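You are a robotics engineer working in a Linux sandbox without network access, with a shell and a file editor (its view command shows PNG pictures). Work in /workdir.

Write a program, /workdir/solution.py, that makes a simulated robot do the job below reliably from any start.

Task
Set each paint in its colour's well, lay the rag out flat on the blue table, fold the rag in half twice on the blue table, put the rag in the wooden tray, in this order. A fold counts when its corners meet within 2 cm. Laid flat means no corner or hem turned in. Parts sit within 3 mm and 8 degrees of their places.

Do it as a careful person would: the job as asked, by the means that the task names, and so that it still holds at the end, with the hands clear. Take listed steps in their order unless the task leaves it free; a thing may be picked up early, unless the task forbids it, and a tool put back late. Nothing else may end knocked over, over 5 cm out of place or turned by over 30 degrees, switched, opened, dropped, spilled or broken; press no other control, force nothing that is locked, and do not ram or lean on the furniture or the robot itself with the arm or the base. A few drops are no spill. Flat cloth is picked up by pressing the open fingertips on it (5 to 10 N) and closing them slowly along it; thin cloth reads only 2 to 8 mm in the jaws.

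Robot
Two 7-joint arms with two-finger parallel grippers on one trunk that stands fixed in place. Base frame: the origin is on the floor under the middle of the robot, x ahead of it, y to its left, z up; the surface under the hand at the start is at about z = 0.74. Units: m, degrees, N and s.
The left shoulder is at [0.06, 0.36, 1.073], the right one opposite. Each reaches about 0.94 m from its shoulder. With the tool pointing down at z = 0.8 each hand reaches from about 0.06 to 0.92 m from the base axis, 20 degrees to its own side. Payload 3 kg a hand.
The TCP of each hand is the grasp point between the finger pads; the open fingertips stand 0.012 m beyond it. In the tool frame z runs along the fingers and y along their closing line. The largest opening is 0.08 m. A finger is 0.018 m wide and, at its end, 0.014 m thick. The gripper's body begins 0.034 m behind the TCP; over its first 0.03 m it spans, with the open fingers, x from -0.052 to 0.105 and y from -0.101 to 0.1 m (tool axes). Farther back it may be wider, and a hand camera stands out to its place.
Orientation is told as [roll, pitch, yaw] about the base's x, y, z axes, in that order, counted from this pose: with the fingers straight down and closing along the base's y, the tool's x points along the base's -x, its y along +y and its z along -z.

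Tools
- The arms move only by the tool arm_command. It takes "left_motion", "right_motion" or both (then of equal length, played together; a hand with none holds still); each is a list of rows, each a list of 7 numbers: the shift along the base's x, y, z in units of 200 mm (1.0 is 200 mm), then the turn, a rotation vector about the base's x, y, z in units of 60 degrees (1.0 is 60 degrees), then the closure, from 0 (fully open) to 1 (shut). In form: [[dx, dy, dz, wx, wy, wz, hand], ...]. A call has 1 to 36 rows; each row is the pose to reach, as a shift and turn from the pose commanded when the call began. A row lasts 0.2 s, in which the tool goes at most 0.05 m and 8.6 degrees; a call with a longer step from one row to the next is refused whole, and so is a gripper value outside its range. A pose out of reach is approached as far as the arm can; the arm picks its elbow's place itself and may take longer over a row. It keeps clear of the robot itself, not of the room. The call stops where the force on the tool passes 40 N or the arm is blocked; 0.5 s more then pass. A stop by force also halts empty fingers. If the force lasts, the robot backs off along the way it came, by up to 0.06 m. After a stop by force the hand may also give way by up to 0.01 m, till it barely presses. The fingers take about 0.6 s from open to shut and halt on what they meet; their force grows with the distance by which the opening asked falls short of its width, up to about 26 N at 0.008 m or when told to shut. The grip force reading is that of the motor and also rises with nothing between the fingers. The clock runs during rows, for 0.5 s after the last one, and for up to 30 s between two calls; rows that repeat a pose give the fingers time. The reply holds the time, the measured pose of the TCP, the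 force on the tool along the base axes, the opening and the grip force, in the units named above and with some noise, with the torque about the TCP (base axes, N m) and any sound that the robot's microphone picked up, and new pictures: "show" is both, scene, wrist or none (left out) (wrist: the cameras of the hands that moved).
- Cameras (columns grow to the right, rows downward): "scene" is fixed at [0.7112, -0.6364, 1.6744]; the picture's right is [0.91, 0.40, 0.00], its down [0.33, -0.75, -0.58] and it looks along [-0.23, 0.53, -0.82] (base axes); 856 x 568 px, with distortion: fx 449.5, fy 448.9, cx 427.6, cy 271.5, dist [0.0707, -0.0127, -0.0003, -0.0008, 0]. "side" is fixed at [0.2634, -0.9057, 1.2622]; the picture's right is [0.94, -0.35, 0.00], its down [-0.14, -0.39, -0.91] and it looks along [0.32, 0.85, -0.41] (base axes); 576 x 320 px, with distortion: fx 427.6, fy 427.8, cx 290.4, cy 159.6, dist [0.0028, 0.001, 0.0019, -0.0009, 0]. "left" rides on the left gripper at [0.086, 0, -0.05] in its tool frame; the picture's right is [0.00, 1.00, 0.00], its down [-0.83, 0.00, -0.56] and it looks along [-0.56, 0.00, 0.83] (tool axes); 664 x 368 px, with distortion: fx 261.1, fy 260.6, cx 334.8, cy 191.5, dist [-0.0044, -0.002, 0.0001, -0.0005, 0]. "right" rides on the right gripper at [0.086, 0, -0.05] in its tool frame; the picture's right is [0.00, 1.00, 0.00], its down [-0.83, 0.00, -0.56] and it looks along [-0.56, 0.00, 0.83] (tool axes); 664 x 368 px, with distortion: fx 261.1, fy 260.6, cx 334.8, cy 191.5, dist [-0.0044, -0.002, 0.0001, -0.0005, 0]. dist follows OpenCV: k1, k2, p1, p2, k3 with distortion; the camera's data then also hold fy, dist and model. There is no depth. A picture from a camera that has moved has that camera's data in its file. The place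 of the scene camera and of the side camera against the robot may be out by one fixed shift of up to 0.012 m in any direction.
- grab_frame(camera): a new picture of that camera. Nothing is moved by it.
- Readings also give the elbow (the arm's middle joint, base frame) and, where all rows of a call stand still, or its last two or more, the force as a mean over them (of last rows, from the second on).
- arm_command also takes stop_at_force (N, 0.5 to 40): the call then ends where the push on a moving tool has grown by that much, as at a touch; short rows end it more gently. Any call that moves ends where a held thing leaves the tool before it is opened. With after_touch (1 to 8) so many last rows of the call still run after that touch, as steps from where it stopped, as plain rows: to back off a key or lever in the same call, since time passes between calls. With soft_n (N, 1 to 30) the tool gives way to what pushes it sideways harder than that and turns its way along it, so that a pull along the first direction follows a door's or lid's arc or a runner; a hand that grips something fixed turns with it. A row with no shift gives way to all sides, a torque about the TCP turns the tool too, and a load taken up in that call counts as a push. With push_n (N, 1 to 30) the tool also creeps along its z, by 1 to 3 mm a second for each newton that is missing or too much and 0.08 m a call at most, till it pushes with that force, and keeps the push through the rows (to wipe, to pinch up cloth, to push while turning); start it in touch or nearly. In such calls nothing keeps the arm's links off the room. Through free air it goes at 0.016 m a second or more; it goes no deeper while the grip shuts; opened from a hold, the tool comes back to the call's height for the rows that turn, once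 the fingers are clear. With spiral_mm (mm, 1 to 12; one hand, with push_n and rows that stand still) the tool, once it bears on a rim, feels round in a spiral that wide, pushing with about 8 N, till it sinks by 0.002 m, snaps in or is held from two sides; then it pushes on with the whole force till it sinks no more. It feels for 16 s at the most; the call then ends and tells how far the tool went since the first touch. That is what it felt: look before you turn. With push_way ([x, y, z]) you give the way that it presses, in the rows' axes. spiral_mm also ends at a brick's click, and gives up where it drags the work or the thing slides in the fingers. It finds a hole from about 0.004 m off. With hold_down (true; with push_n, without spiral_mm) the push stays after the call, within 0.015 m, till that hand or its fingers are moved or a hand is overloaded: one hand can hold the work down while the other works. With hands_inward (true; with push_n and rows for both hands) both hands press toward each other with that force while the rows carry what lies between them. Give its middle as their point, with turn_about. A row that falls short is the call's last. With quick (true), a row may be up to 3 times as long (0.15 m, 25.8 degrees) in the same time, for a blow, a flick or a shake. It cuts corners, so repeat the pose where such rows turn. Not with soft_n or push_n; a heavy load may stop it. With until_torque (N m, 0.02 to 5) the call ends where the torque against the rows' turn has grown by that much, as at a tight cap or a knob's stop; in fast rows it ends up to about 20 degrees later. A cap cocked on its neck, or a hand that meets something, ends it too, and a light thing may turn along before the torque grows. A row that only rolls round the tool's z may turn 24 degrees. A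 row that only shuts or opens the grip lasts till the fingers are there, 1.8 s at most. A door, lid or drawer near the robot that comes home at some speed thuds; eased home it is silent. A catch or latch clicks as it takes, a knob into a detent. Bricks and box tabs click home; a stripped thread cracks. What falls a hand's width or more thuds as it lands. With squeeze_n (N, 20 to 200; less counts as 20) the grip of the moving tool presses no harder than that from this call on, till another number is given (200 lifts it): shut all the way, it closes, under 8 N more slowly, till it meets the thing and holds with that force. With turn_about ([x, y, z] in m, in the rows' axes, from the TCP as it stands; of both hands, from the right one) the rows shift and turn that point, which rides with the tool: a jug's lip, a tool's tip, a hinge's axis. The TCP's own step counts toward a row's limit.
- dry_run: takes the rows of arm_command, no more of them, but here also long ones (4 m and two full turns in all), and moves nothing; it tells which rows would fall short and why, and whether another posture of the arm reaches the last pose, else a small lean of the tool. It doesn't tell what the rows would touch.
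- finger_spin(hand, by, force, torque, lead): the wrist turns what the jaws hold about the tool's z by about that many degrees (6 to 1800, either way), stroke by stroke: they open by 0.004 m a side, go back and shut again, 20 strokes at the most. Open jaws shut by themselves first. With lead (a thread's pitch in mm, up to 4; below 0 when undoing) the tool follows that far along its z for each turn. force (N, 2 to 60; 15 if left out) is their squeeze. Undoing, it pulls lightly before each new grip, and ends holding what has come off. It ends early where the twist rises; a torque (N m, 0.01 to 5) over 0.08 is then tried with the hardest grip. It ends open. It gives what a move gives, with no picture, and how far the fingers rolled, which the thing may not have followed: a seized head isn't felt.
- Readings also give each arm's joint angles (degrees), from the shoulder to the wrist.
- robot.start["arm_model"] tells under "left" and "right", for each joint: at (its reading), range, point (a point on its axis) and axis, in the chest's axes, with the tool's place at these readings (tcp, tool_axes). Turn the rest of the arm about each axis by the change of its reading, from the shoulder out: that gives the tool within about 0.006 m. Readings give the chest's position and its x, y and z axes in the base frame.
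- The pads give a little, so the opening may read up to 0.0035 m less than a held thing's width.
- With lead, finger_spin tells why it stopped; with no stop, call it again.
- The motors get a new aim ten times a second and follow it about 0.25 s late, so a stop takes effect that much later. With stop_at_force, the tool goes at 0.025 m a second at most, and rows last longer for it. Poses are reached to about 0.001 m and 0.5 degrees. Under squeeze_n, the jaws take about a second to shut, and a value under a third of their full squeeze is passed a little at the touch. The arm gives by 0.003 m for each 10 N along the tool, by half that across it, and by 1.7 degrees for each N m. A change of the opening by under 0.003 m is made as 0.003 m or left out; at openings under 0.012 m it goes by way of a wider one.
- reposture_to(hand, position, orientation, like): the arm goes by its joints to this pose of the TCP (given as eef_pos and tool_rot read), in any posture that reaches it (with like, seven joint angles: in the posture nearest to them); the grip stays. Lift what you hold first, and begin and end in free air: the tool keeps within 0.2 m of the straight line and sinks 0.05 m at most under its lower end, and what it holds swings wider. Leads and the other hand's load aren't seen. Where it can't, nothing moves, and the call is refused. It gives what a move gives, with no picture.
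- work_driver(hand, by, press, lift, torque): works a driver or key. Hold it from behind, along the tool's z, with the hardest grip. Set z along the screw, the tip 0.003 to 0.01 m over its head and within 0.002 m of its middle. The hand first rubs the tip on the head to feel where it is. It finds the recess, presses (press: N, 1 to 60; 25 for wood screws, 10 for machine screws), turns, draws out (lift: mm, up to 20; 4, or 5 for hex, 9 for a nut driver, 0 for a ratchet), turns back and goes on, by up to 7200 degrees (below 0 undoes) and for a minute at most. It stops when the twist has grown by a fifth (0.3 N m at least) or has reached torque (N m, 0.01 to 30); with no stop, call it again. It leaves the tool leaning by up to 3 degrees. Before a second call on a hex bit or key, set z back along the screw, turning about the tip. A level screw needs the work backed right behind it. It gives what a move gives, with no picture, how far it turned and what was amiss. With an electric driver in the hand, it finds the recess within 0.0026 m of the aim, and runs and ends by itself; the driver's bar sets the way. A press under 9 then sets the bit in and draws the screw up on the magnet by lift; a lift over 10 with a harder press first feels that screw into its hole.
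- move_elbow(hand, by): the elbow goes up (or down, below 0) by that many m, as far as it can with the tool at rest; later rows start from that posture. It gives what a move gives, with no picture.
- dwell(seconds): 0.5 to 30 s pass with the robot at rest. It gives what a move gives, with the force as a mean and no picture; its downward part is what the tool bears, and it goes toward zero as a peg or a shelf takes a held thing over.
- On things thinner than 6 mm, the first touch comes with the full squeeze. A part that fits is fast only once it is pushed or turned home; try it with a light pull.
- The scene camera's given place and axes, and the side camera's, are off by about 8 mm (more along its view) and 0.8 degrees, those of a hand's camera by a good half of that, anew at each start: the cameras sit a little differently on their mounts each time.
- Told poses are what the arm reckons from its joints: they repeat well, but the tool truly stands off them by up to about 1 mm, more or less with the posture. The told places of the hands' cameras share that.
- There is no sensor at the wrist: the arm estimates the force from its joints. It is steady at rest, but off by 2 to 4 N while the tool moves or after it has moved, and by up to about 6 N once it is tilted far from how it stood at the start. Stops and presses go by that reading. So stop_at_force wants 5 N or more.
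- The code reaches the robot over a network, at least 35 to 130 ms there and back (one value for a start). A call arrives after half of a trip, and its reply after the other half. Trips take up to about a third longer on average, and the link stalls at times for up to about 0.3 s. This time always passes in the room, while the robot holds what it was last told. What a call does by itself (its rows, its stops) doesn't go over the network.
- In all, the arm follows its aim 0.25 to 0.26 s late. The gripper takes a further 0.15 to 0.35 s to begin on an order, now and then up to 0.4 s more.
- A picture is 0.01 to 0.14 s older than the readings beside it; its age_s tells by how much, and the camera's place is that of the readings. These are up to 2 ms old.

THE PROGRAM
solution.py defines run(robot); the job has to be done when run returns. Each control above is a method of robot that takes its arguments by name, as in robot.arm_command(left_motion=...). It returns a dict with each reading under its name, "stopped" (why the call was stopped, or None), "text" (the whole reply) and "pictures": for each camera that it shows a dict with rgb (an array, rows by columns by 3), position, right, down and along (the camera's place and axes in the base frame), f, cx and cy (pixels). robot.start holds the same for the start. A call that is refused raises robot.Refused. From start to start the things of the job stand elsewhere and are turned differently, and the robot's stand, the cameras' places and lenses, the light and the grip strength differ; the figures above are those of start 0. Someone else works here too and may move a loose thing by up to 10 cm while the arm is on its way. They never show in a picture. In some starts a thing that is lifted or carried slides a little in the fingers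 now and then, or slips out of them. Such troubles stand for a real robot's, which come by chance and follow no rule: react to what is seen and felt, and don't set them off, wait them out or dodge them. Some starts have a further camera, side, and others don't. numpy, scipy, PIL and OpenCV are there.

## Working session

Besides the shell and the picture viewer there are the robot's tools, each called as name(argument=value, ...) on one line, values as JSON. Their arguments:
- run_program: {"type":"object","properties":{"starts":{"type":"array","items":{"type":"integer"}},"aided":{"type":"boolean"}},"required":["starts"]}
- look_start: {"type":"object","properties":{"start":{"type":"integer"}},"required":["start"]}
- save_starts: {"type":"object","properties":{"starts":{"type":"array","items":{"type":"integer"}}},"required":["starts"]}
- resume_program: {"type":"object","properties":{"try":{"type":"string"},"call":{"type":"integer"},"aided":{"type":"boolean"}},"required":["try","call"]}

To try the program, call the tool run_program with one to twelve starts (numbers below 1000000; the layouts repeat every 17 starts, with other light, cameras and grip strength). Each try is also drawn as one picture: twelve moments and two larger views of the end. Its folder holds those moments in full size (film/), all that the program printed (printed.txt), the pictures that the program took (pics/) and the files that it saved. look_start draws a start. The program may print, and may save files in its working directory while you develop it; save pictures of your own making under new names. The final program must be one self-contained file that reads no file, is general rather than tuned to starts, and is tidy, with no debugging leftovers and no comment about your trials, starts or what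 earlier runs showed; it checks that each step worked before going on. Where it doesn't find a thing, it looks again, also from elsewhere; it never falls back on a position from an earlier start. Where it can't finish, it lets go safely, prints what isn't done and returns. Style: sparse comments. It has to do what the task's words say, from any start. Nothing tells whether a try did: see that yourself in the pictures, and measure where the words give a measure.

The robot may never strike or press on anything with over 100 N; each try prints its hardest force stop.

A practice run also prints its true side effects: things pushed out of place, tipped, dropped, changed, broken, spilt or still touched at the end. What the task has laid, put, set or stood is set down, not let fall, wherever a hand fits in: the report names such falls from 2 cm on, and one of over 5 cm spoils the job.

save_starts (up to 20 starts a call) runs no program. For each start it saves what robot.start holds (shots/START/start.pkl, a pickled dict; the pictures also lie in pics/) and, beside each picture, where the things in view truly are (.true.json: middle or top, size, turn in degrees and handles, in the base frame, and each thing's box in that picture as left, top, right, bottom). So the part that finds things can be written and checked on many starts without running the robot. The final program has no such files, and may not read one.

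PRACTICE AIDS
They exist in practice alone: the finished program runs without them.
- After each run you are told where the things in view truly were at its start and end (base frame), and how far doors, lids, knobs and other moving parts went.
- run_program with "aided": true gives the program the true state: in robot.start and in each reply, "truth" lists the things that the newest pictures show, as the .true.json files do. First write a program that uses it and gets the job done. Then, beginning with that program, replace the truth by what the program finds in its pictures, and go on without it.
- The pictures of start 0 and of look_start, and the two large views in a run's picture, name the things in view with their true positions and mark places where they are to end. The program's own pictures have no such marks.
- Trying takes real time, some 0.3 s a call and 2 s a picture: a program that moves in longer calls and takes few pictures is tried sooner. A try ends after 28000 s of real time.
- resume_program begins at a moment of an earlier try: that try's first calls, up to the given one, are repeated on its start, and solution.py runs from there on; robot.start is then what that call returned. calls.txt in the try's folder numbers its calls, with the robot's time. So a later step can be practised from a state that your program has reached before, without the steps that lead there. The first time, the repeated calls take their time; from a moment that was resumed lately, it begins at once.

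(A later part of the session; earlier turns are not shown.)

View /workdir/dev/a.png

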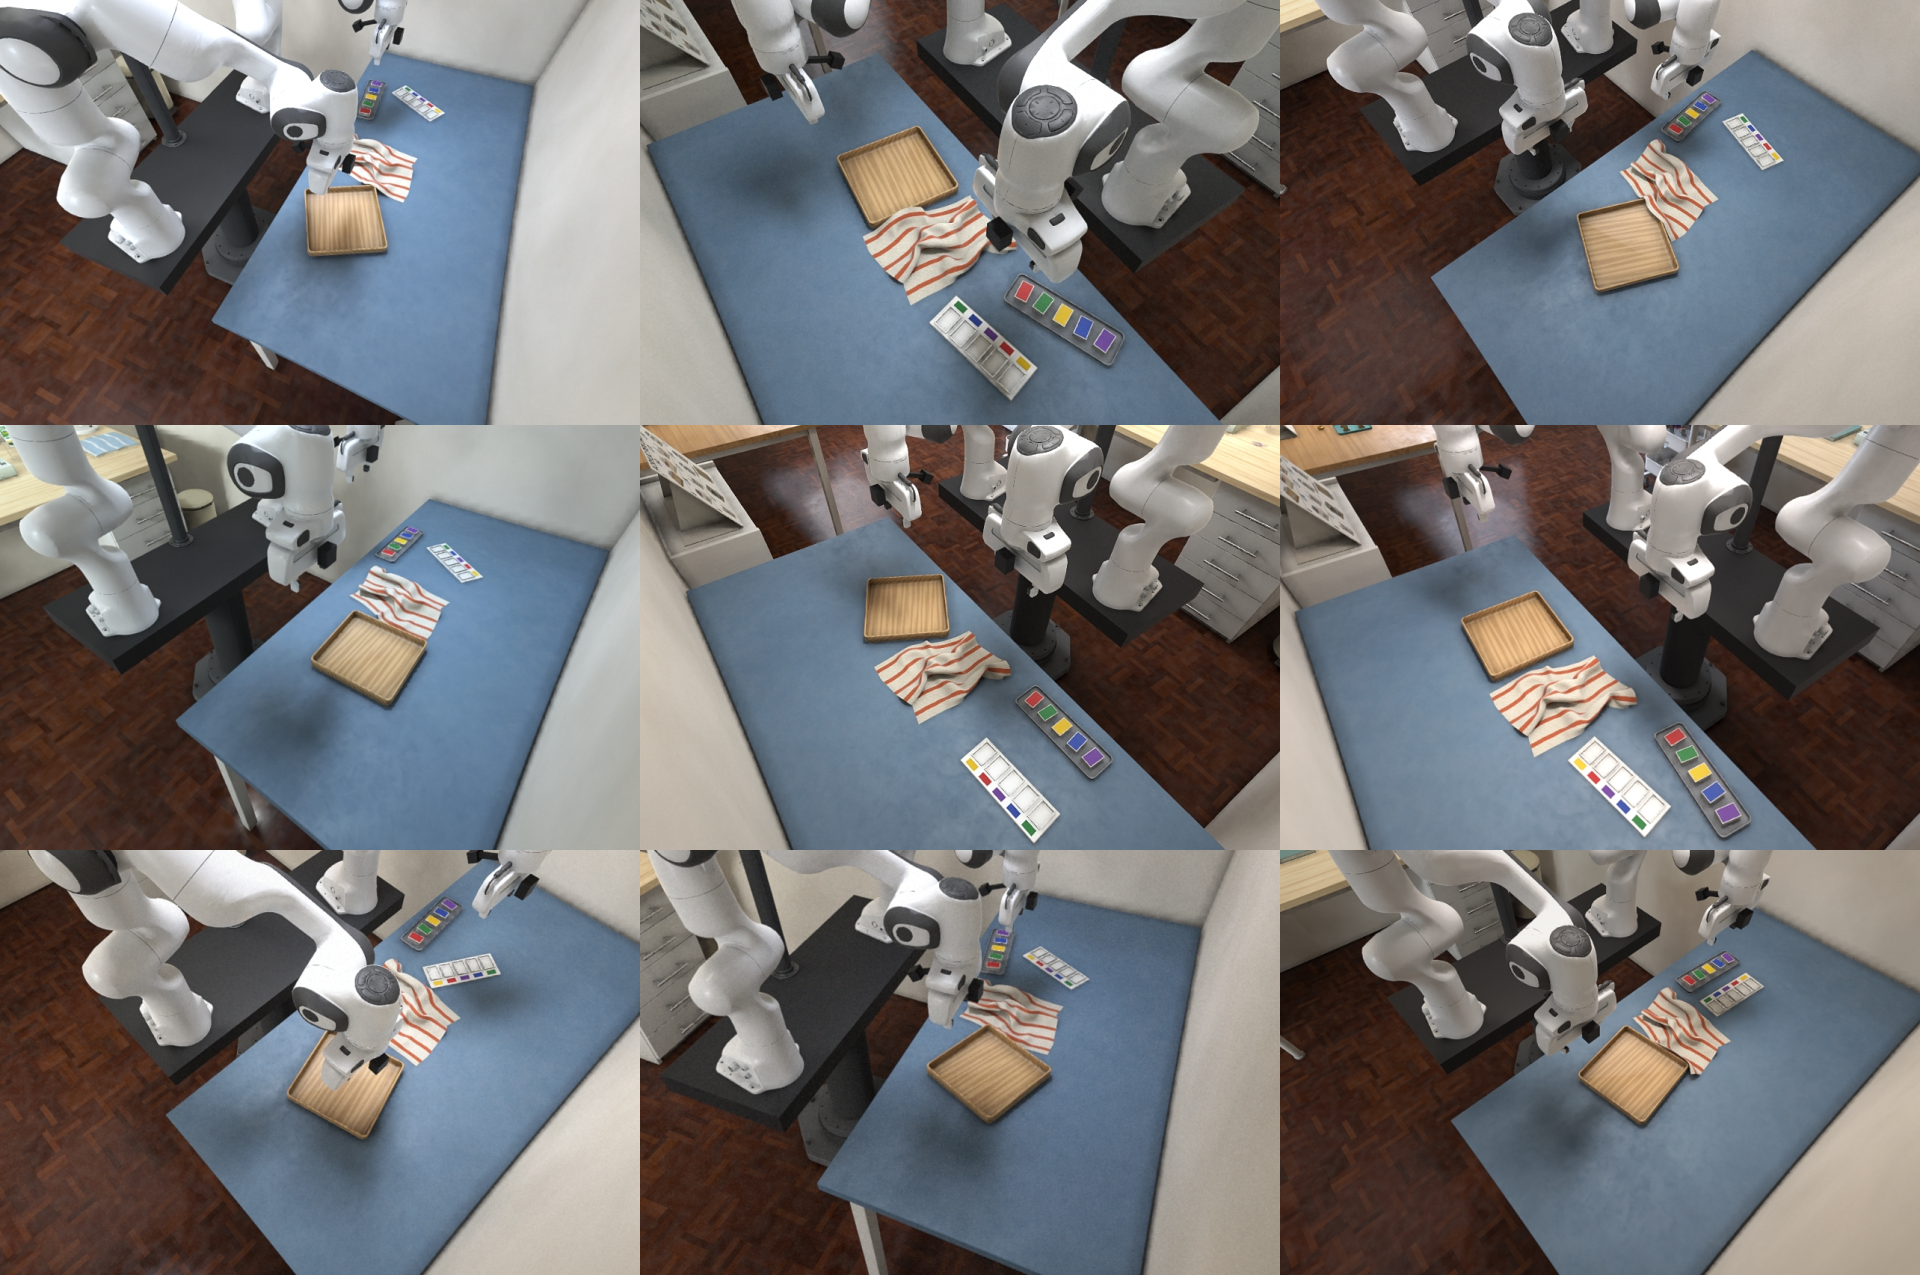

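View /workdir/dev/c.png

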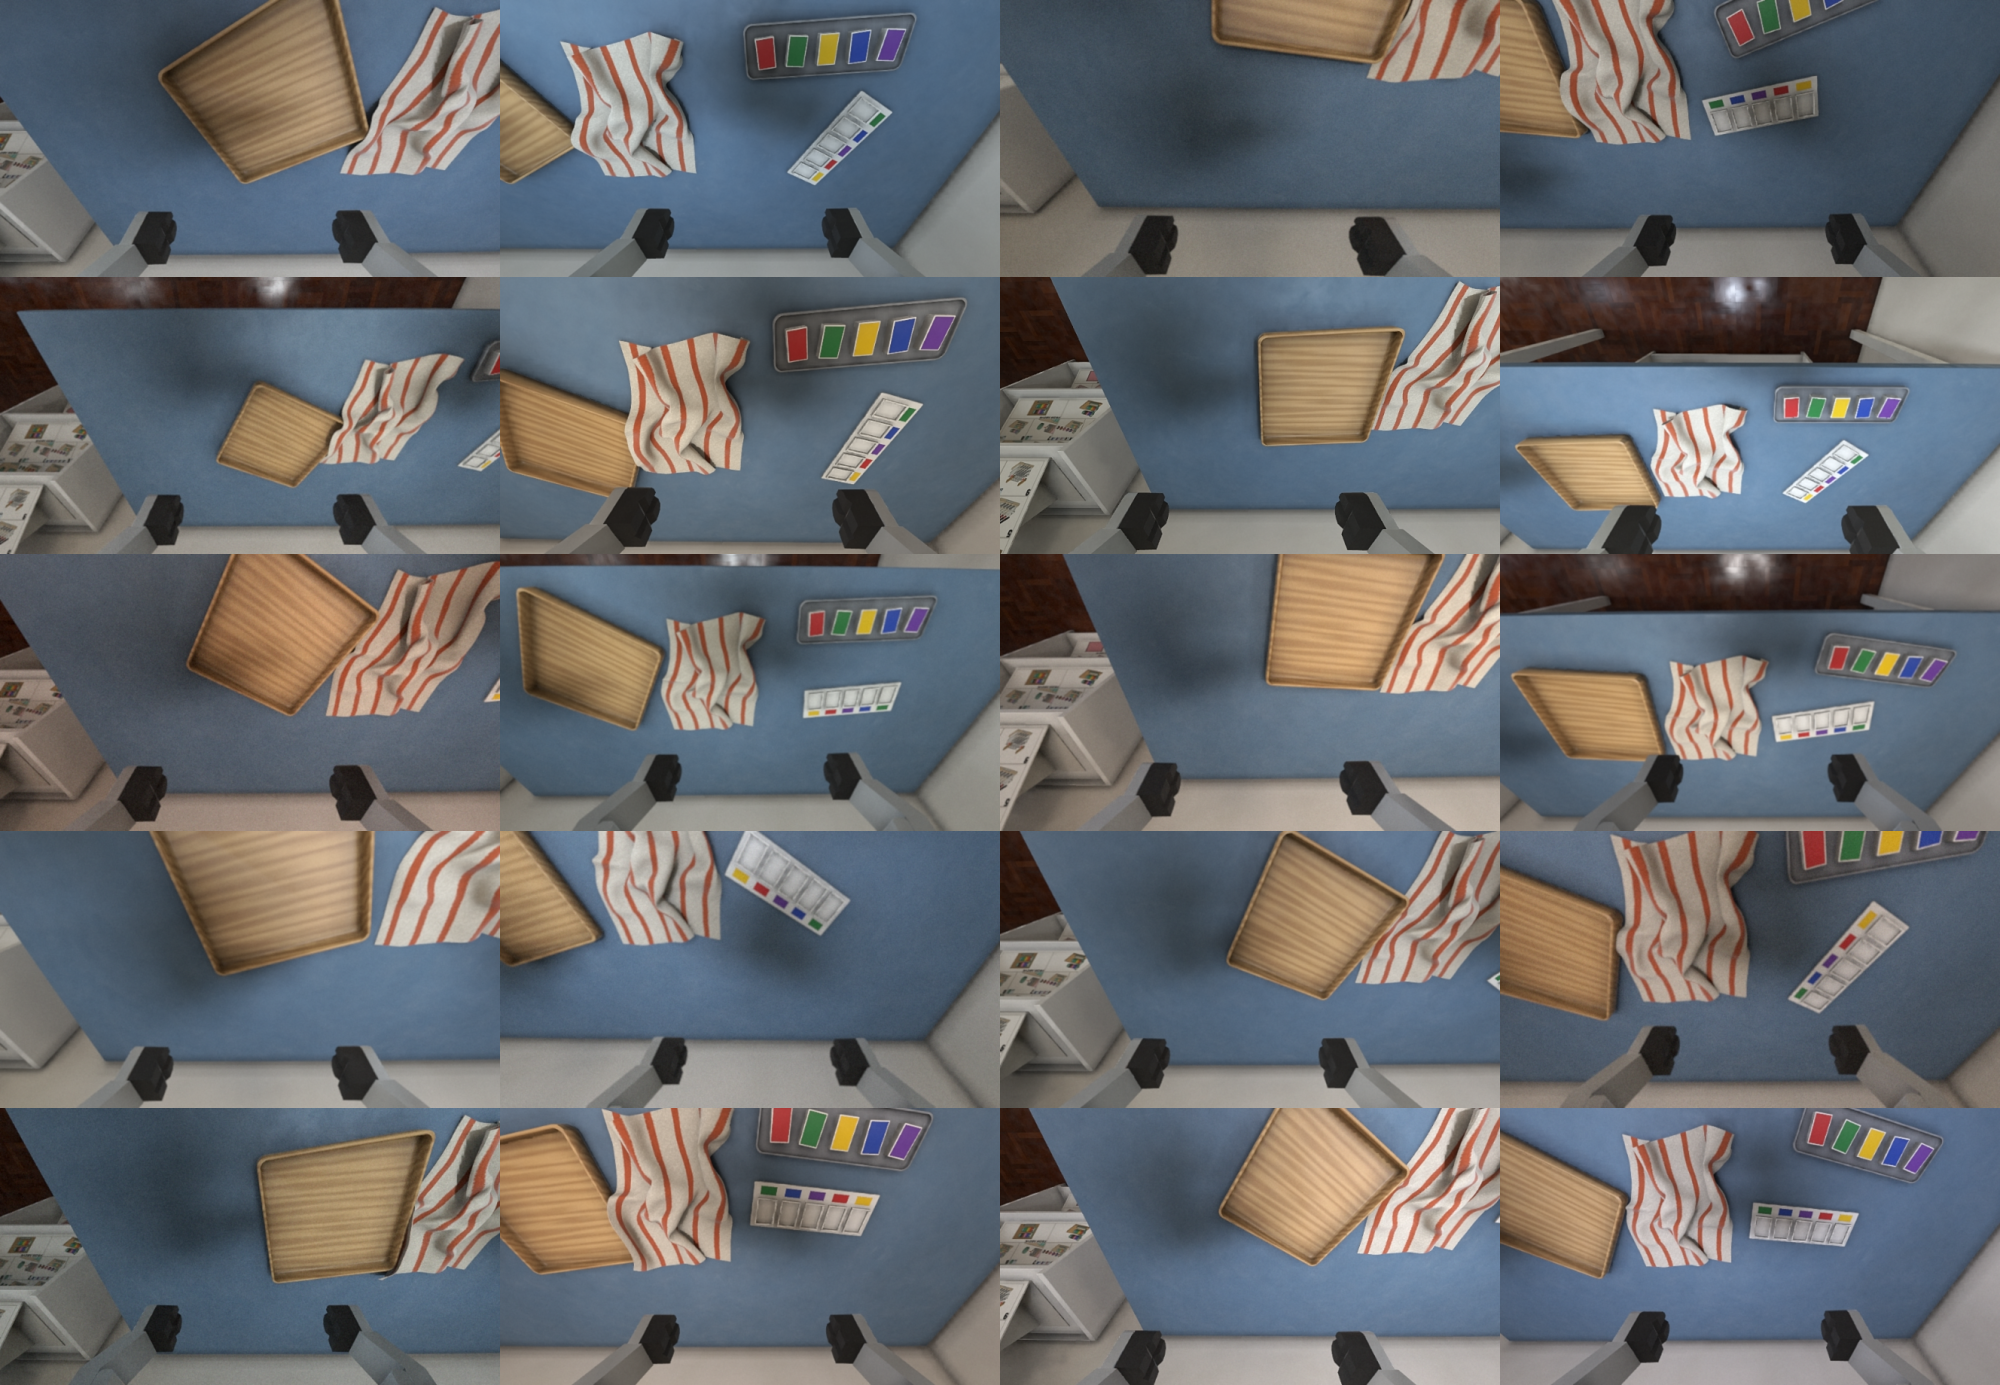

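View /workdir/dev/d.png

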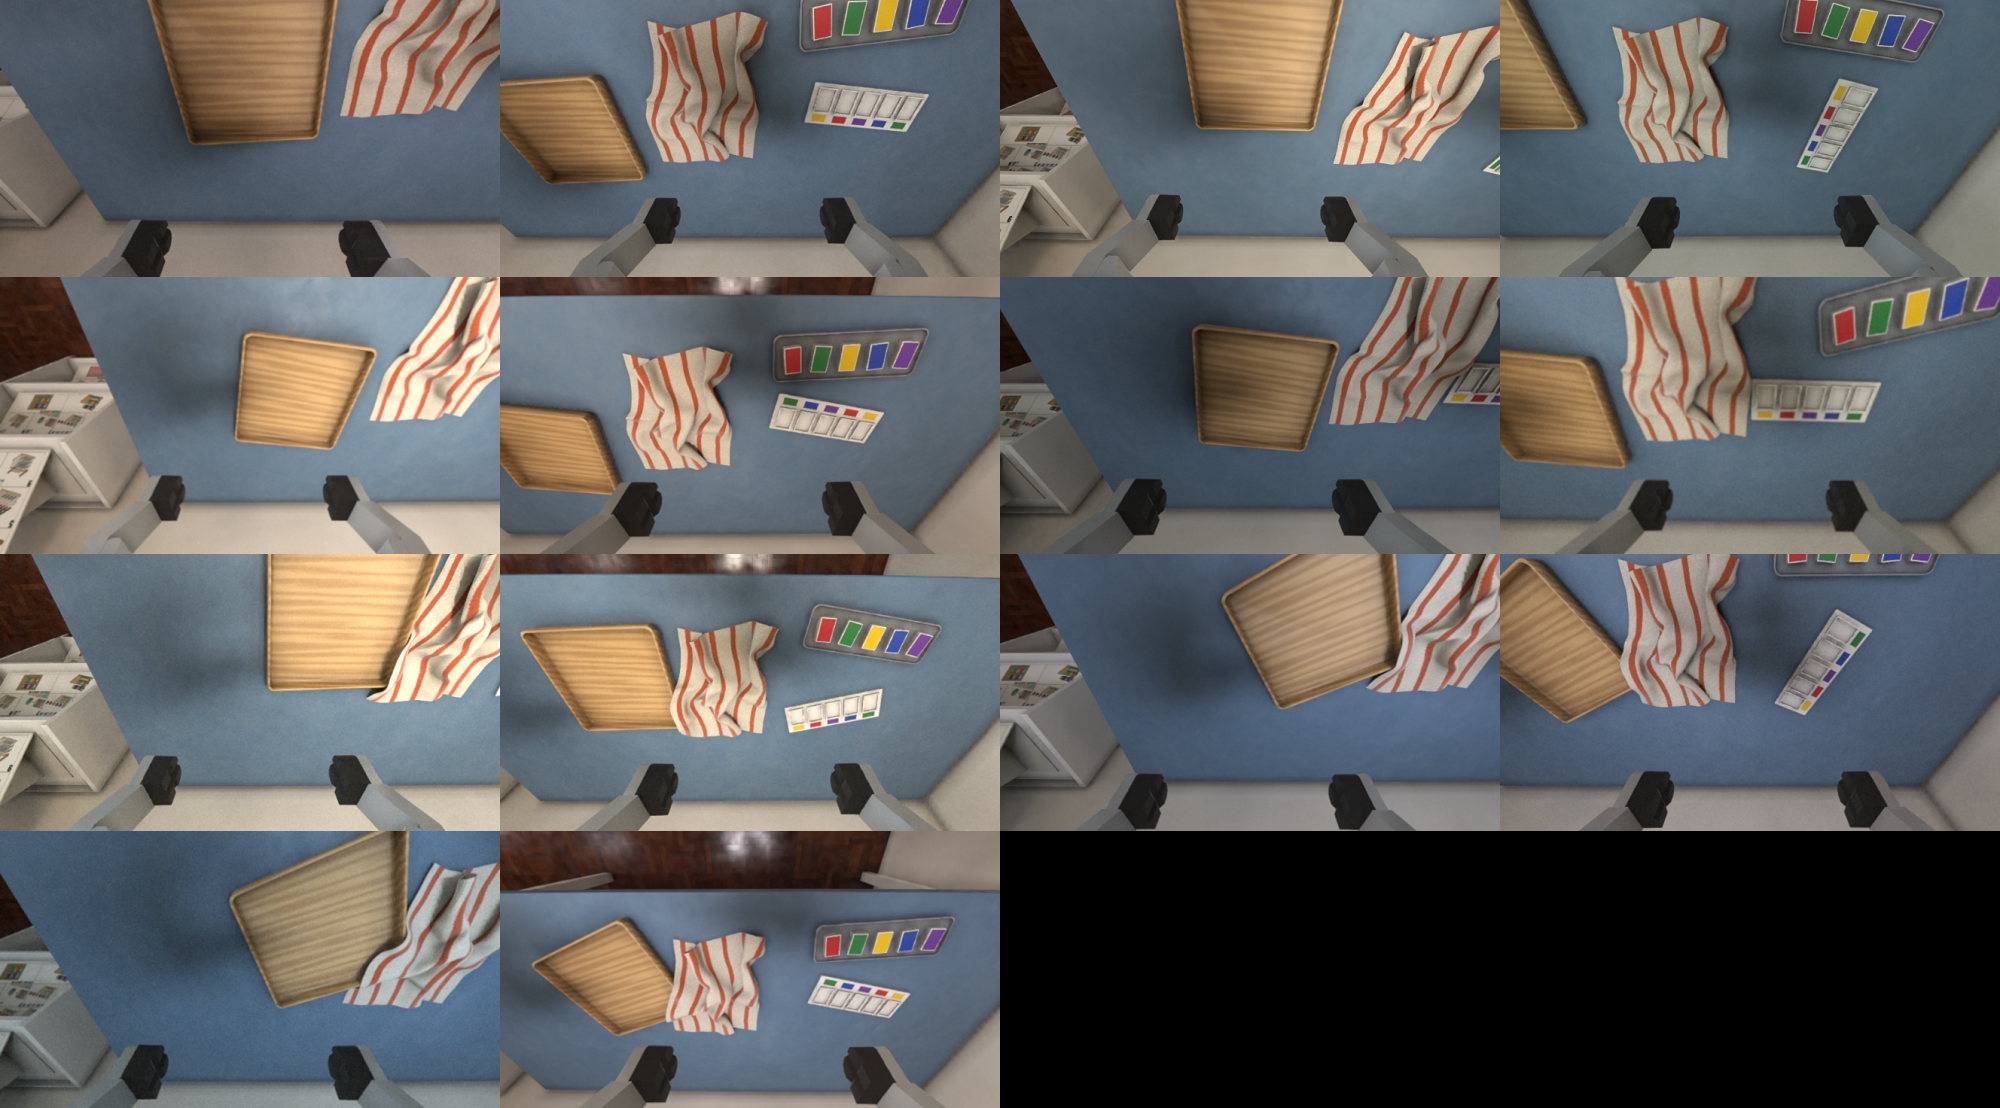

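```bash
cd /workdir; cat > dev/lay.py <<'E'
import json,pickle,numpy as np,cv2
def truth(s):
    T={}
    import glob
    for f in glob.glob(f'/workdir/shots/{s}/pics/000_*.true.json'):
        for t in json.load(open(f))['things']:
            t.pop('box',None); T[json.dumps(t)]=t
    return list(T.values())
def rect(c,size,yaw):
    a=np.radians(yaw);R=np.array([[np.cos(a),-np.sin(a)],[np.sin(a),np.cos(a)]])
    return np.array([[-1,-1],[1,-1],[1,1],[-1,1]])*np.array(size[:2])/2@R.T+c[:2]
if __name__=='__main__':
    ims=[]
    K=300
    def px(p): p=np.atleast_2d(p); return np.round(np.c_[(0.95-p[:,1])*K,(1.22-p[:,0])*K]).astype(np.int32)
    for s in range(17):
        im=np.full((int(1.02*K),int(1.6*K),3),255,np.uint8)
        occ=np.ones((1400,1700),np.uint8)
        def P(p): return np.round((p+[0,0.7])*1000).astype(np.int32)[:,::-1]
        T=sorted(truth(s),key=lambda t:t['name']!='blue table')
        for t in T:
            if t['name']=='blue table':
                r=rect(t['top'],t['size'],t['yaw']);cv2.fillPoly(im,[px(r)],(240,210,190));cv2.fillPoly(occ,[P(r)],0)
            elif t['name']=='rag': cv2.polylines(im,[px(np.array(t['own_corners']))],True,(0,0,255))
            elif 'centre' in t:
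                r=rect(t['centre'],t['size'],t['yaw']);cv2.fillPoly(im,[px(r)],(90,90,90));cv2.fillPoly(occ,[P(r)],1)
        for y in(.36,-.36):
            cv2.circle(im,tuple(px([.06,y])[0].tolist()),int(.79*K),(0,140,0));cv2.circle(im,tuple(px([.06,y])[0].tolist()),int(.87*K),(0,200,200))
        D=cv2.distanceTransform(1-occ,cv2.DIST_L2,5)
        best=[]
        g=np.linspace(-.15,.15,16);G=np.array([(a,b) for a in g for b in g])
        C=np.array([(x,y) for x in np.arange(.35,.95,.01) for y in np.arange(-.45,.5,.01)])
        for yaw in range(-45,45,5):
            a=np.radians(yaw);R=np.array([[np.cos(a),-np.sin(a)],[np.sin(a),np.cos(a)]])
            Q=C[:,None]+G@R.T
            I=np.round((Q+[0,.7])*1000).astype(int)
            cl=D[I[...,0],I[...,1]].min(1)
            K4=Q[:,[0,15,240,255]]
            reach=np.minimum(np.linalg.norm(K4-[.06,.36],axis=2),np.linalg.norm(K4-[.06,-.36],axis=2)).max(1)
            for i in np.where(cl>4)[0]: best.append((reach[i],cl[i],*C[i],yaw))
        best.sort()
        for sel,col in((lambda b:b[3]>-.1,(255,0,0)),(lambda b:b[3]<=-.1,(255,0,255))):
            B=[b for b in best if sel(b)]
            if B: cv2.polylines(im,[px(rect(np.array(B[0][2:4]),(.3,.3),B[0][4]))],True,col);print(s,np.round(B[0],3))
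        cv2.putText(im,str(s),(5,20),0,.7,(0,0,0),2)
        ims.append(im)
    ims+= [ims[0]*0]*3
    cv2.imwrite('/workdir/dev/a.png',np.vstack([np.hstack(ims[i:i+4]) for i in range(0,20,4)]))
E
python3 dev/lay.py
```

```text
0 [0.658 6.    0.51  0.24  0.   ]
0 [ 0.867  4.997  0.76  -0.34   0.   ]
1 [ 0.887  4.997  0.72   0.21  40.   ]
1 [ 0.576  6.     0.46  -0.34   0.   ]
2 [  0.895   5.      0.77    0.21  -15.   ]
2 [ 0.784  4.997  0.66  -0.44   0.   ]
3 [0.786 5.    0.63  0.21  5.   ]
3 [ 0.936  5.     0.83  -0.34   0.   ]
4 [  0.825   5.      0.69    0.34  -20.   ]
4 [ 0.978  4.2    0.85  -0.24   0.   ]
5 [  0.993   6.394   0.85    0.2   -25.   ]
5 [ 1.035  5.     0.91  -0.31  15.   ]
6 [  0.762   4.197   0.63    0.14  -15.   ]
7 [  0.754   5.794   0.61    0.14  -20.   ]
7 [  0.925   5.394   0.8    -0.41  -15.   ]
8 [  0.883   5.      0.76    0.21  -10.   ]
8 [ 0.621  5.394  0.51  -0.37   0.   ]
9 [  0.929   5.      0.76    0.13  -35.   ]
9 [ 0.947  4.197  0.84  -0.39   0.   ]
10 [0.658 6.    0.51  0.24  0.   ]
11 [  0.675  10.      0.54    0.12  -10.   ]
11 [ 0.86  5.    0.75 -0.38 -5.  ]
12 [0.74 5.   0.61 0.27 0.  ]
13 [  0.923   5.      0.8     0.11  -10.   ]
14 [ 0.919  5.     0.76   0.26  35.   ]
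14 [ 0.639  6.     0.51  -0.29   0.   ]
15 [ 0.974  4.197  0.8    0.18  30.   ]
15 [ 0.908  7.991  0.8   -0.39   0.   ]
16 [  0.889   7.      0.74    0.32  -35.   ]
16 [ 0.686  6.     0.56  -0.29   0.   ]
```

View /workdir/dev/a.png

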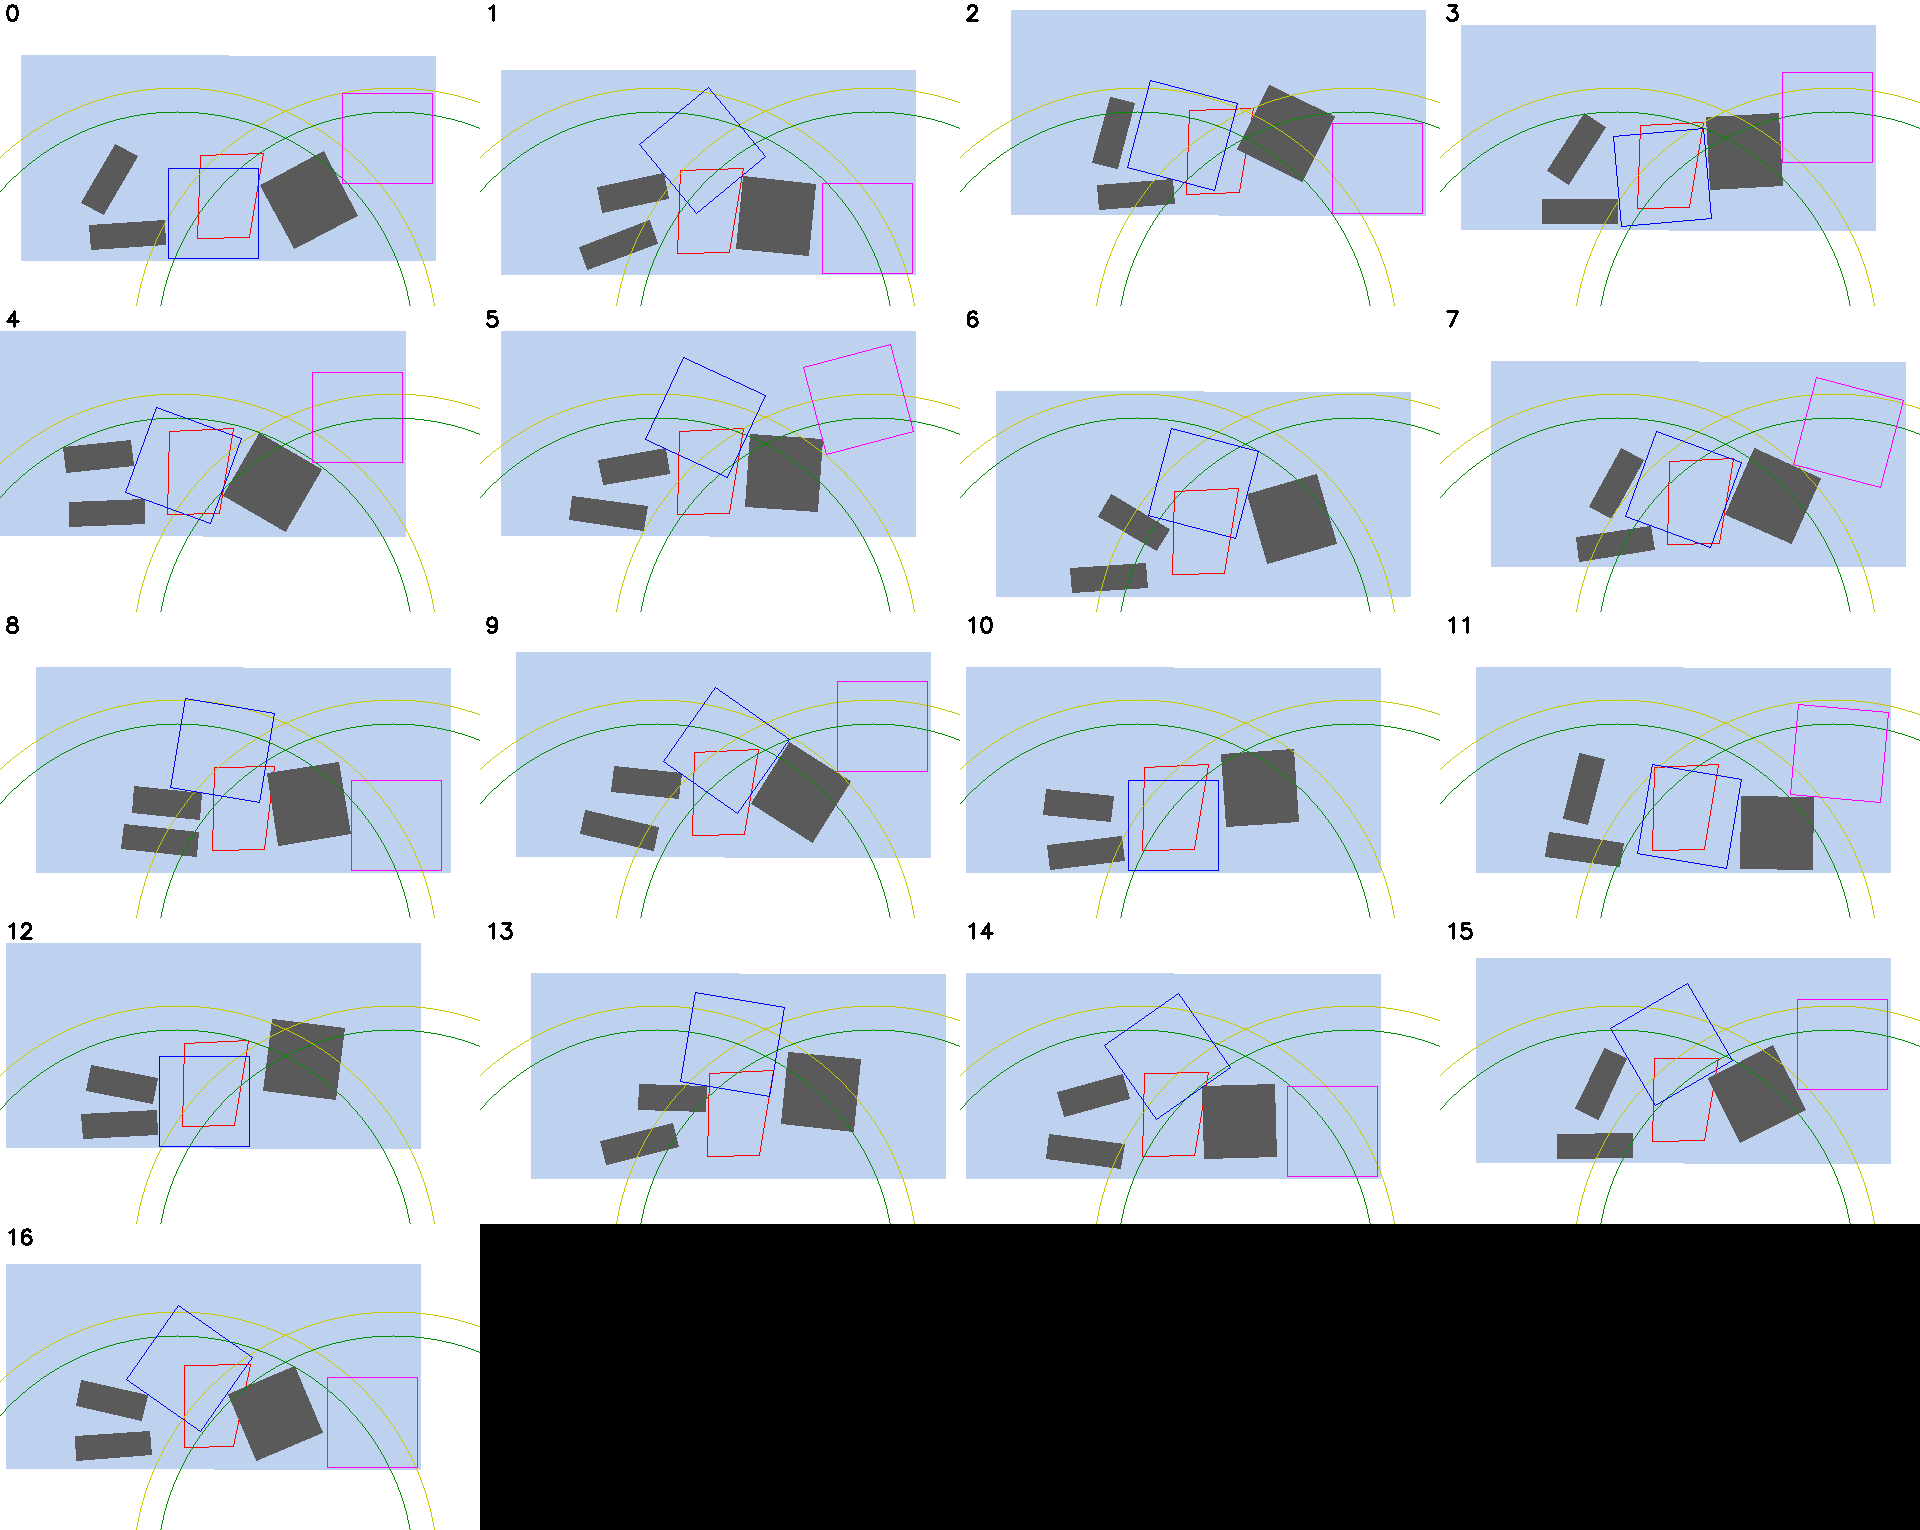

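```bash
cd /workdir; cat > dev/base0.py <<'E'
import numpy as np, cv2, time, pickle
from scipy.spatial.transform import Rotation as Rot
DOWN = np.diag([-1.0, 1.0, -1.0])
def ori(yaw=0, pitch=0, roll=0):
    return Rot.from_euler('xyz', [roll, pitch, yaw], degrees=True).as_matrix() @ DOWN
class B:
    def __init__(s, robot):
        s.r = robot; s.last = robot.start; s.grip = {h: (0.0 if robot.start[h+'_finger_gap']>0.02 else 1.0) for h in ('left','right')}
        s.cmd = {h: s.pose(h) for h in s.grip}; s.n=0; s.log=[]
    def pose(s, h):
        return np.array(s.last[h + '_eef_pos'], float), Rot.from_euler('xyz', s.last[h + '_tool_rot'], degrees=True).as_matrix() @ DOWN
    def go(s, step=0.04, turn=8.0, hold=0, n=None, **kw):
        paths = {h: kw.pop(h) for h in ('left', 'right') if h in kw}
        paths = {h: (p if isinstance(p, list) else [p]) for h, p in paths.items()}
        cur = {h: (*s.cmd[h], s.grip[h]) for h in paths}
        rows = {h: [] for h in paths}
        for i in range(len(next(iter(paths.values())))):
            nxt = {h: tuple(c if v is None else (np.array(v,float) if j<2 else v) for j,(v, c) in enumerate(zip(paths[h][i], cur[h]))) for h in paths}
            rv = {h: Rot.from_matrix(nxt[h][1] @ cur[h][1].T).as_rotvec() for h in paths}
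            k = n or max(1, *(int(np.ceil(max(np.linalg.norm(nxt[h][0] - cur[h][0]) / step, np.degrees(np.linalg.norm(rv[h])) / turn))) for h in paths))
            for h in paths:
                for t in np.arange(1, k + 1) / k:
                    rows[h].append((cur[h][0] + t * (nxt[h][0] - cur[h][0]), Rot.from_rotvec(t * rv[h]).as_matrix() @ cur[h][1], cur[h][2] + t * (nxt[h][2] - cur[h][2])))
            cur = nxt
        for h in paths: rows[h] += [rows[h][-1]] * hold
        N = len(next(iter(rows.values())))
        for a in range(0, N, 36):
            args = {h + '_motion': [[*((p - s.cmd[h][0]) / 0.2).tolist(), *(Rot.from_matrix(R @ s.cmd[h][1].T).as_rotvec(degrees=True) / 60).tolist(), float(np.clip(g,0,1))] for p, R, g in rows[h][a:a + 36]] for h in paths}
            t0=time.time()
            s.last = s.r.arm_command(**args, **kw)
            for h in paths:
                p, R, g = rows[h][a:a + 36][-1]
                s.grip[h] = g
                mp, mR = s.pose(h)
                s.cmd[h] = (mp, mR) if s.last['stopped'] or 'push_n' in kw else (p, R)
                print(f"{h} t={s.last['time']} real={time.time()-t0:.1f} pos={mp} err={np.round((mp-p)*1000,1)} rot={s.last[h+'_tool_rot']} F={s.last[h+'_contact_force']} gap={s.last[h+'_finger_gap']} gf={s.last[h+'_grasp_force']}", s.last['stopped'] or '')
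            extra=[l for l in s.last['text'].split('\n') if not l.startswith(('left_','right_','time','chest'))]
            if extra: print('   TEXT',extra)
            if s.last['stopped']: break
        return s.last
    def pic(s, cam, name=None):
        r = s.r.grab_frame(camera=cam)
        s.truth = r.get('truth')
        for t in s.truth or []:
            if t['name']=='rag': print('RAG',name,t['own_corners'],t['top_z'],t['lies_open'], {k:v for k,v in t.items() if k not in('own_corners','top_z','lies_open','corners','box','name')})
        p=r['pictures'][cam]
        pickle.dump(dict(p,truth=s.truth,pose=s.pose(cam) if cam in s.grip else None),open(f'p_{name or s.n}.pkl','wb')); s.n+=1
        return p
    def thing(s,name):
        return [t for t in s.truth if t['name']==name]
E
cat > dev/e1.py <<'E'
def run(robot):
    b=B(robot); b.truth=robot.start['truth']
    pal=b.thing('enamel palette')[0]; gt=b.thing('grey paint tray')[0]; wt=b.thing('wooden tray')[0]
    rag=b.thing('rag')[0]
    def look(c,h,yaw,name,hand='left',pitch=34):
        R=ori(yaw,pitch); cam=np.array([c[0],c[1],0.74+h])
        b.go(**{hand:(cam-R@[0.086,0,-0.05],R,0)},hold=1); b.pic(hand,name)
    look(gt['centre'],0.2,0,'gt')
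    look(pal['centre'],0.2,0,'pal0')
    look(pal['centre'],0.16,60,'pal1')
    print(b.last['text'])
    look(rag['centre'],0.32,0,'rag')
    c=np.array(rag['own_corners'])
    b.go(left=(c[0]+[0.02,-0.015,0.1],ori(0),0.4),right=(c[1]+[0.02,0.0,0.25],ori(0),0.4))
    b.pic('left','c0')
    b.go(left=(c[0]+[0.02,-0.015,0.03],None,None))
    b.go(left=(c[0]+[0.02,-0.015,0.0],None,None),stop_at_force=6)
    b.pic('left','c1')
    b.go(left=(None,None,None),n=5,push_n=7)
    b.go(left=(None,None,1),n=12,hold=3,push_n=7)
    b.pic('left','c2')
    b.go(left=(b.cmd['left'][0]+[0,0.03,0.1],None,None))
    b.pic('left','c3');b.pic('scene','s3')
    b.go(left=(b.cmd['left'][0]+[0.05,0.0,0.33],None,None),hold=5)
    b.pic('left','c4');b.pic('scene','s4');b.pic('side','d4')
E
cat dev/base0.py dev/e1.py > solution.py
```

```text
(no output)
```

run_program(starts=[10], aided=true)

```text
start 10: the program ran to its end; ended at 27 s after 23 calls; force stops 1, the hardest at 47 N; side effects: paint cloth is still touched; picture: runs/002_start10/film.png
truly, at the start (base frame, m): enamel palette middle [0.577, 0.557, 0.745], turned 84.0 degrees; paint pan middle [0.419, 0.531, 0.751], turned -83.0 degrees; paint pan middle [0.43, 0.439, 0.751], turned -78.0 degrees; paint pan middle [0.408, 0.623, 0.751], turned -88.0 degrees; paint pan middle [0.414, 0.577, 0.751], turned -78.0 degrees; paint pan middle [0.425, 0.485, 0.751], turned -88.0 degrees; rag middle [0.567, 0.244, 0.75], its own corners [[0.426, 0.344, 0.741], [0.429, 0.17, 0.744], [0.714, 0.123, 0.741], [0.704, 0.335, 0.741]], 59% lying open; blue table top [0.695, 0.24, 0.74], turned 90.0 degrees; cloth tray top [0.636, -0.047, 0.745], turned -86.0 degrees; wooden tray middle [0.636, -0.047, 0.755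], turned -86.0 degrees; grey paint tray middle [0.419, 0.531, 0.745], turned -83.0 degrees
truly, at the end (base frame, m): enamel palette middle [0.577, 0.557, 0.745], turned 84.0 degrees; paint pan middle [0.419, 0.531, 0.751], turned -83.0 degrees; paint pan middle [0.43, 0.439, 0.751], turned -78.0 degrees; paint pan middle [0.408, 0.623, 0.751], turned -88.0 degrees; paint pan middle [0.414, 0.577, 0.751], turned -78.0 degrees; paint pan middle [0.425, 0.485, 0.751], turned -88.0 degrees; rag middle [0.521, 0.321, 0.806], its own corners [[0.45, 0.364, 0.922], [0.378, 0.339, 0.742], [0.636, 0.179, 0.741], [0.559, 0.425, 0.741]], 41% lying open; blue table top [0.695, 0.24, 0.74], turned 90.0 degrees; cloth tray top [0.636, -0.047, 0.745], turned -86.0 degrees; grey paint tray middle [0.419, 0.531, 0.745], turned -83.0 degrees; wooden tray middle [0.636, -0.047, 0.755], turned -86.0 degrees
nded pose now lies on the row's line, as far along as the tool got
   TEXT ["left joints allow a turn about the tool's z of: [270.0, -80.0]", "stopped in row 1 (left hand): the force on the tool changed by as much as was asked; the commanded pose now lies on the row's line, as far along as the tool got"]
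RAG c1 [[0.425, 0.345, 0.741], [0.429, 0.17, 0.744], [0.714, 0.123, 0.741], [0.704, 0.335, 0.741]] 0.783 0.59 {'centre': [0.567, 0.244, 0.75]}
left t=17.9 real=2.6 pos=[0.4464 0.3291 0.7537] err=[ 0.  -0.1  0.2] rot=[-0.1, 0.1, -0.1] F=[0.3, -0.8, 2.6] gap=0.048 gf=0.0 
   TEXT ["left joints allow a turn about the tool's z of: [270.0, -80.0]"]
left t=24.3 real=12.2 pos=[0.4468 0.3287 0.7536] err=[ 0.4 -0.4 -0.1] rot=[-0.2, -0.1, -0.1] F=[-1.9, 0.1, 14.3] gap=0.0032 gf=20.0 
   TEXT ["left joints allow a turn about the tool's z of: [270.0, -80.0]"]
RAG c2 [[0.421, 0.33, 0.741], [0.428, 0.17, 0.744], [0.714, 0.123, 0.741], [0.705, 0.335, 0.741]] 0.781 0.6 {'centre': [0.566, 0.247, 0.748]}
left t=25.6 real=3.7 pos=[0.4463 0.3587 0.8521] err=[-0.5  0.  -1.5] rot=[-0.1, 0.0, -0.1] F=[-0.4, 0.2, -0.2] gap=0.0032 gf=20.2 
   TEXT ["left joints allow a turn about the tool's z of: [200.0, -110.0]"]
RAG c3 [[0.439, 0.358, 0.826], [0.397, 0.176, 0.744], [0.704, 0.147, 0.741], [0.685, 0.358, 0.741]] 0.865 0.64 {'centre': [0.549, 0.273, 0.767]}
RAG s3 [[0.439, 0.358, 0.826], [0.397, 0.177, 0.744], [0.703, 0.147, 0.741], [0.685, 0.358, 0.741]] 0.865 0.64 {'centre': [0.549, 0.273, 0.766]}
left t=27.2 real=4.1 pos=[0.458  0.3638 0.9467] err=[ -38.8    5.1 -236.9] rot=[3.1, 1.0, 0.4] F=[-0.4, -1.8, -2.9] gap=0.0032 gf=20.4 stopped in row 5 (left hand): the force on the tool passed its limit at 47 N (the readings are from after the stop); the commanded pose is now the measured one
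   TEXT ["left joints allow a turn about the tool's z of: [220.0, -120.0]", 'stops so far: 1, the hardest at 47 N', 'stopped in row 5 (left hand): the force on the tool passed its limit at 47 N (the readings are from after the stop); the commanded pose is now the measured one']
RAG c4 [[0.451, 0.366, 0.92], [0.378, 0.34, 0.742], [0.636, 0.179, 0.741], [0.561, 0.426, 0.741]] 0.958 0.41 {'centre': [0.521, 0.321, 0.805]}
RAG s4 [[0.45, 0.363, 0.922], [0.378, 0.339, 0.742], [0.636, 0.179, 0.741], [0.559, 0.425, 0.741]] 0.96 0.42 {'centre': [0.521, 0.32, 0.806]}
RAG d4 [[0.45, 0.363, 0.922], [0.378, 0.339, 0.742], [0.636, 0.179, 0.741], [0.559, 0.425, 0.741]] 0.96 0.41 {'centre': [0.521, 0.32, 0.807]}
```

```bash
cd /workdir; ls runs/002_start10 runs/002_start10/*/ | tr '\n' ' '; head -c 2500 runs/002_start10/printed.txt; cat > dev/mont.py <<'E'
import sys,pickle,cv2,numpy as np
# mont.py dir cols scale names...
d,cols,sc=sys.argv[1],int(sys.argv[2]),float(sys.argv[3])
ims=[]
for n in sys.argv[4:]:
    if n.endswith(('.png','.jpg')): im=cv2.imread(n if n.startswith('/') else f'{d}/{n}')
    else: im=pickle.load(open(f'{d}/p_{n}.pkl','rb'))['rgb'][...,::-1].copy()
    im=cv2.resize(im,None,fx=sc,fy=sc,interpolation=cv2.INTER_AREA if sc<1 else cv2.INTER_CUBIC)
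    cv2.putText(im,n[-24:],(3,12),0,.45,(0,255,255),1); ims.append(im)
H=max(i.shape[0] for i in ims);W=max(i.shape[1] for i in ims)
ims=[cv2.copyMakeBorder(i,0,H-i.shape[0],0,W-i.shape[1],0) for i in ims]
while len(ims)%cols: ims.append(ims[0]*0)
cv2.imwrite('/workdir/dev/a.png',np.vstack([np.hstack(ims[i:i+cols]) for i in range(0,len(ims),cols)]))
E
python3 dev/mont.py runs/002_start10 2 1 gt pal0 pal1 rag c1 c2 c3 c4
```

```text
runs/002_start10: calls.txt film film.png p_c0.pkl p_c1.pkl p_c2.pkl p_c3.pkl p_c4.pkl p_d4.pkl p_gt.pkl p_pal0.pkl p_pal1.pkl p_rag.pkl p_s3.pkl p_s4.pkl pics printed.txt solution.py  runs/002_start10/film/: 00_0s.png 01_7s.png 02_7s.png 03_13s.png 04_18s.png 05_18s.png 06_24s.png 07_24s.png 08_26s.png 09_27s.png 10_27s.png 11_27s.png  runs/002_start10/pics/: 000_left.json 000_left.png 000_right.json 000_right.png 000_scene.json 000_scene.png 000_side.json 000_side.png 002_left.json 002_left.png 004_left.json 004_left.png 007_left.json 007_left.png 009_left.json 009_left.png 012_left.json 012_left.png 015_left.json 015_left.png 020_left.json 020_left.png 022_left.json 022_left.png 023_scene.json 023_scene.png 025_left.json 025_left.png 026_scene.json 026_scene.png 027_side.json 027_side.png left t=2.4 real=2.3 pos=[0.462  0.5317 0.8502] err=[-0.3  0.7 -0.3] rot=[0.0, 34.2, 0.2] F=[-0.7, -1.8, 0.4] gap=0.08 gf=0.1 
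   TEXT ["left joints allow a turn about the tool's z of: [200.0, -180.0]"]
RAG gt [[0.426, 0.344, 0.741], [0.429, 0.17, 0.744], [0.714, 0.123, 0.741], [0.704, 0.335, 0.741]] 0.783 0.59 {'centre': [0.567, 0.244, 0.75]}
left t=4.2 real=1.3 pos=[0.6203 0.557  0.8496] err=[-0.   0.  -0.9] rot=[0.0, 34.1, 0.2] F=[-2.4, -1.0, 0.7] gap=0.08 gf=0.1 
   TEXT ["left joints allow a turn about the tool's z of: [210.0, -160.0]"]
RAG pal0 [[0.426, 0.344, 0.741], [0.429, 0.17, 0.744], [0.714, 0.123, 0.741], [0.704, 0.335, 0.741]] 0.783 0.59 {'centre': [0.567, 0.244, 0.75]}
left t=6.7 real=1.8 pos=[0.599  0.5944 0.811 ] err=[ 0.3 -0.1  0.5] rot=[0.0, 34.1, 60.0] F=[-1.1, -1.0, 3.0] gap=0.08 gf=0.1 
   TEXT ["left joints allow a turn about the tool's z of: [270.0, -110.0]"]
RAG pal1 [[0.426, 0.344, 0.741], [0.429, 0.17, 0.744], [0.714, 0.123, 0.741], [0.704, 0.335, 0.741]] 0.783 0.59 {'centre': [0.567, 0.244, 0.75]}
time: 6.7
left_eef_pos: [0.599, 0.5944, 0.811]
left_tool_rot: [0.0, 34.1, 60.0]
left_contact_force: [-1.1, -1.0, 3.0]
left_moment: [0.21, -0.04, 0.1]
left_finger_gap: 0.08
left_grasp_force: 0.1
left_joint angles: [-21.2, 44.9, -9.2, 90.3, 23.5, 77.4, 18.6]
left_elbow: [0.3171, 0.474, 1.2401]
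right_eef_pos: [0.6353, -0.0388, 1.0335]
right_tool_rot: [0.0, 0.0, 0.0]
right_contact_force: [-0.1, 0.1, 0.4]
right_moment: [0.06, -0.17, 0.13]
right_finger_gap: 0.08
right_grasp_force: 0.1
right_joint angles: [24.4, 21.1, 5.5, 95.5, -2.2, 63.5, 30.6]
right_elbow: [0.23, -0.2741, 1.3378]
left joints allow a turn about the tool's z of: [270.0, -110.0]
chest position: [0.0001, 0.0, 1.073]
chest axes: [[1.0, 0.0001, 0.0], [-0.0001, 1.0, 0.0], [0.0, 0.0, 1.0]]
left t=9.7 real=2.2 pos=[0.6102 0.244  0.9699] err=[-0.1  0.  -0.6] rot=[-0.2, 34.0, 0.2] F=[-2.6, -1.8, 1.0] gap=0.08 gf=0.1 
   TEXT ["left joints allow a turn about the tool's z of: [260.0, -120.0]"]
RAG rag [[0.426, 0.344, 0.741], [0.429, 0.17, 0.744], [0.714, 0.123, 0.741], [0.704, 0.335, 0.741]] 0.783 0.59 {'centre': [0.567, 0.244, 0.75]}
left t=12.8 real=2.5 pos=[0.4469 0.3291 0.8402] err=[ 0.9  0.1 -0.8] rot=[-0.1, 0.0, -0.1] F=[-0.7, 0.0, 0.4] gap=0.048 gf=0.1 
right t=12.8 real=2.5 pos=[0.4487 0.1703 0.9943] err=[-0.3  0.3  0.3] rot=[0.1, 0.0, 0.1] F=[-0.4, -1.2, -0.1] gap=0.048 gf=0.1 
   TEXT ["left joints allow a turn about the tool's z of: [210.0, -110.0]", "right joints allow a tur
```

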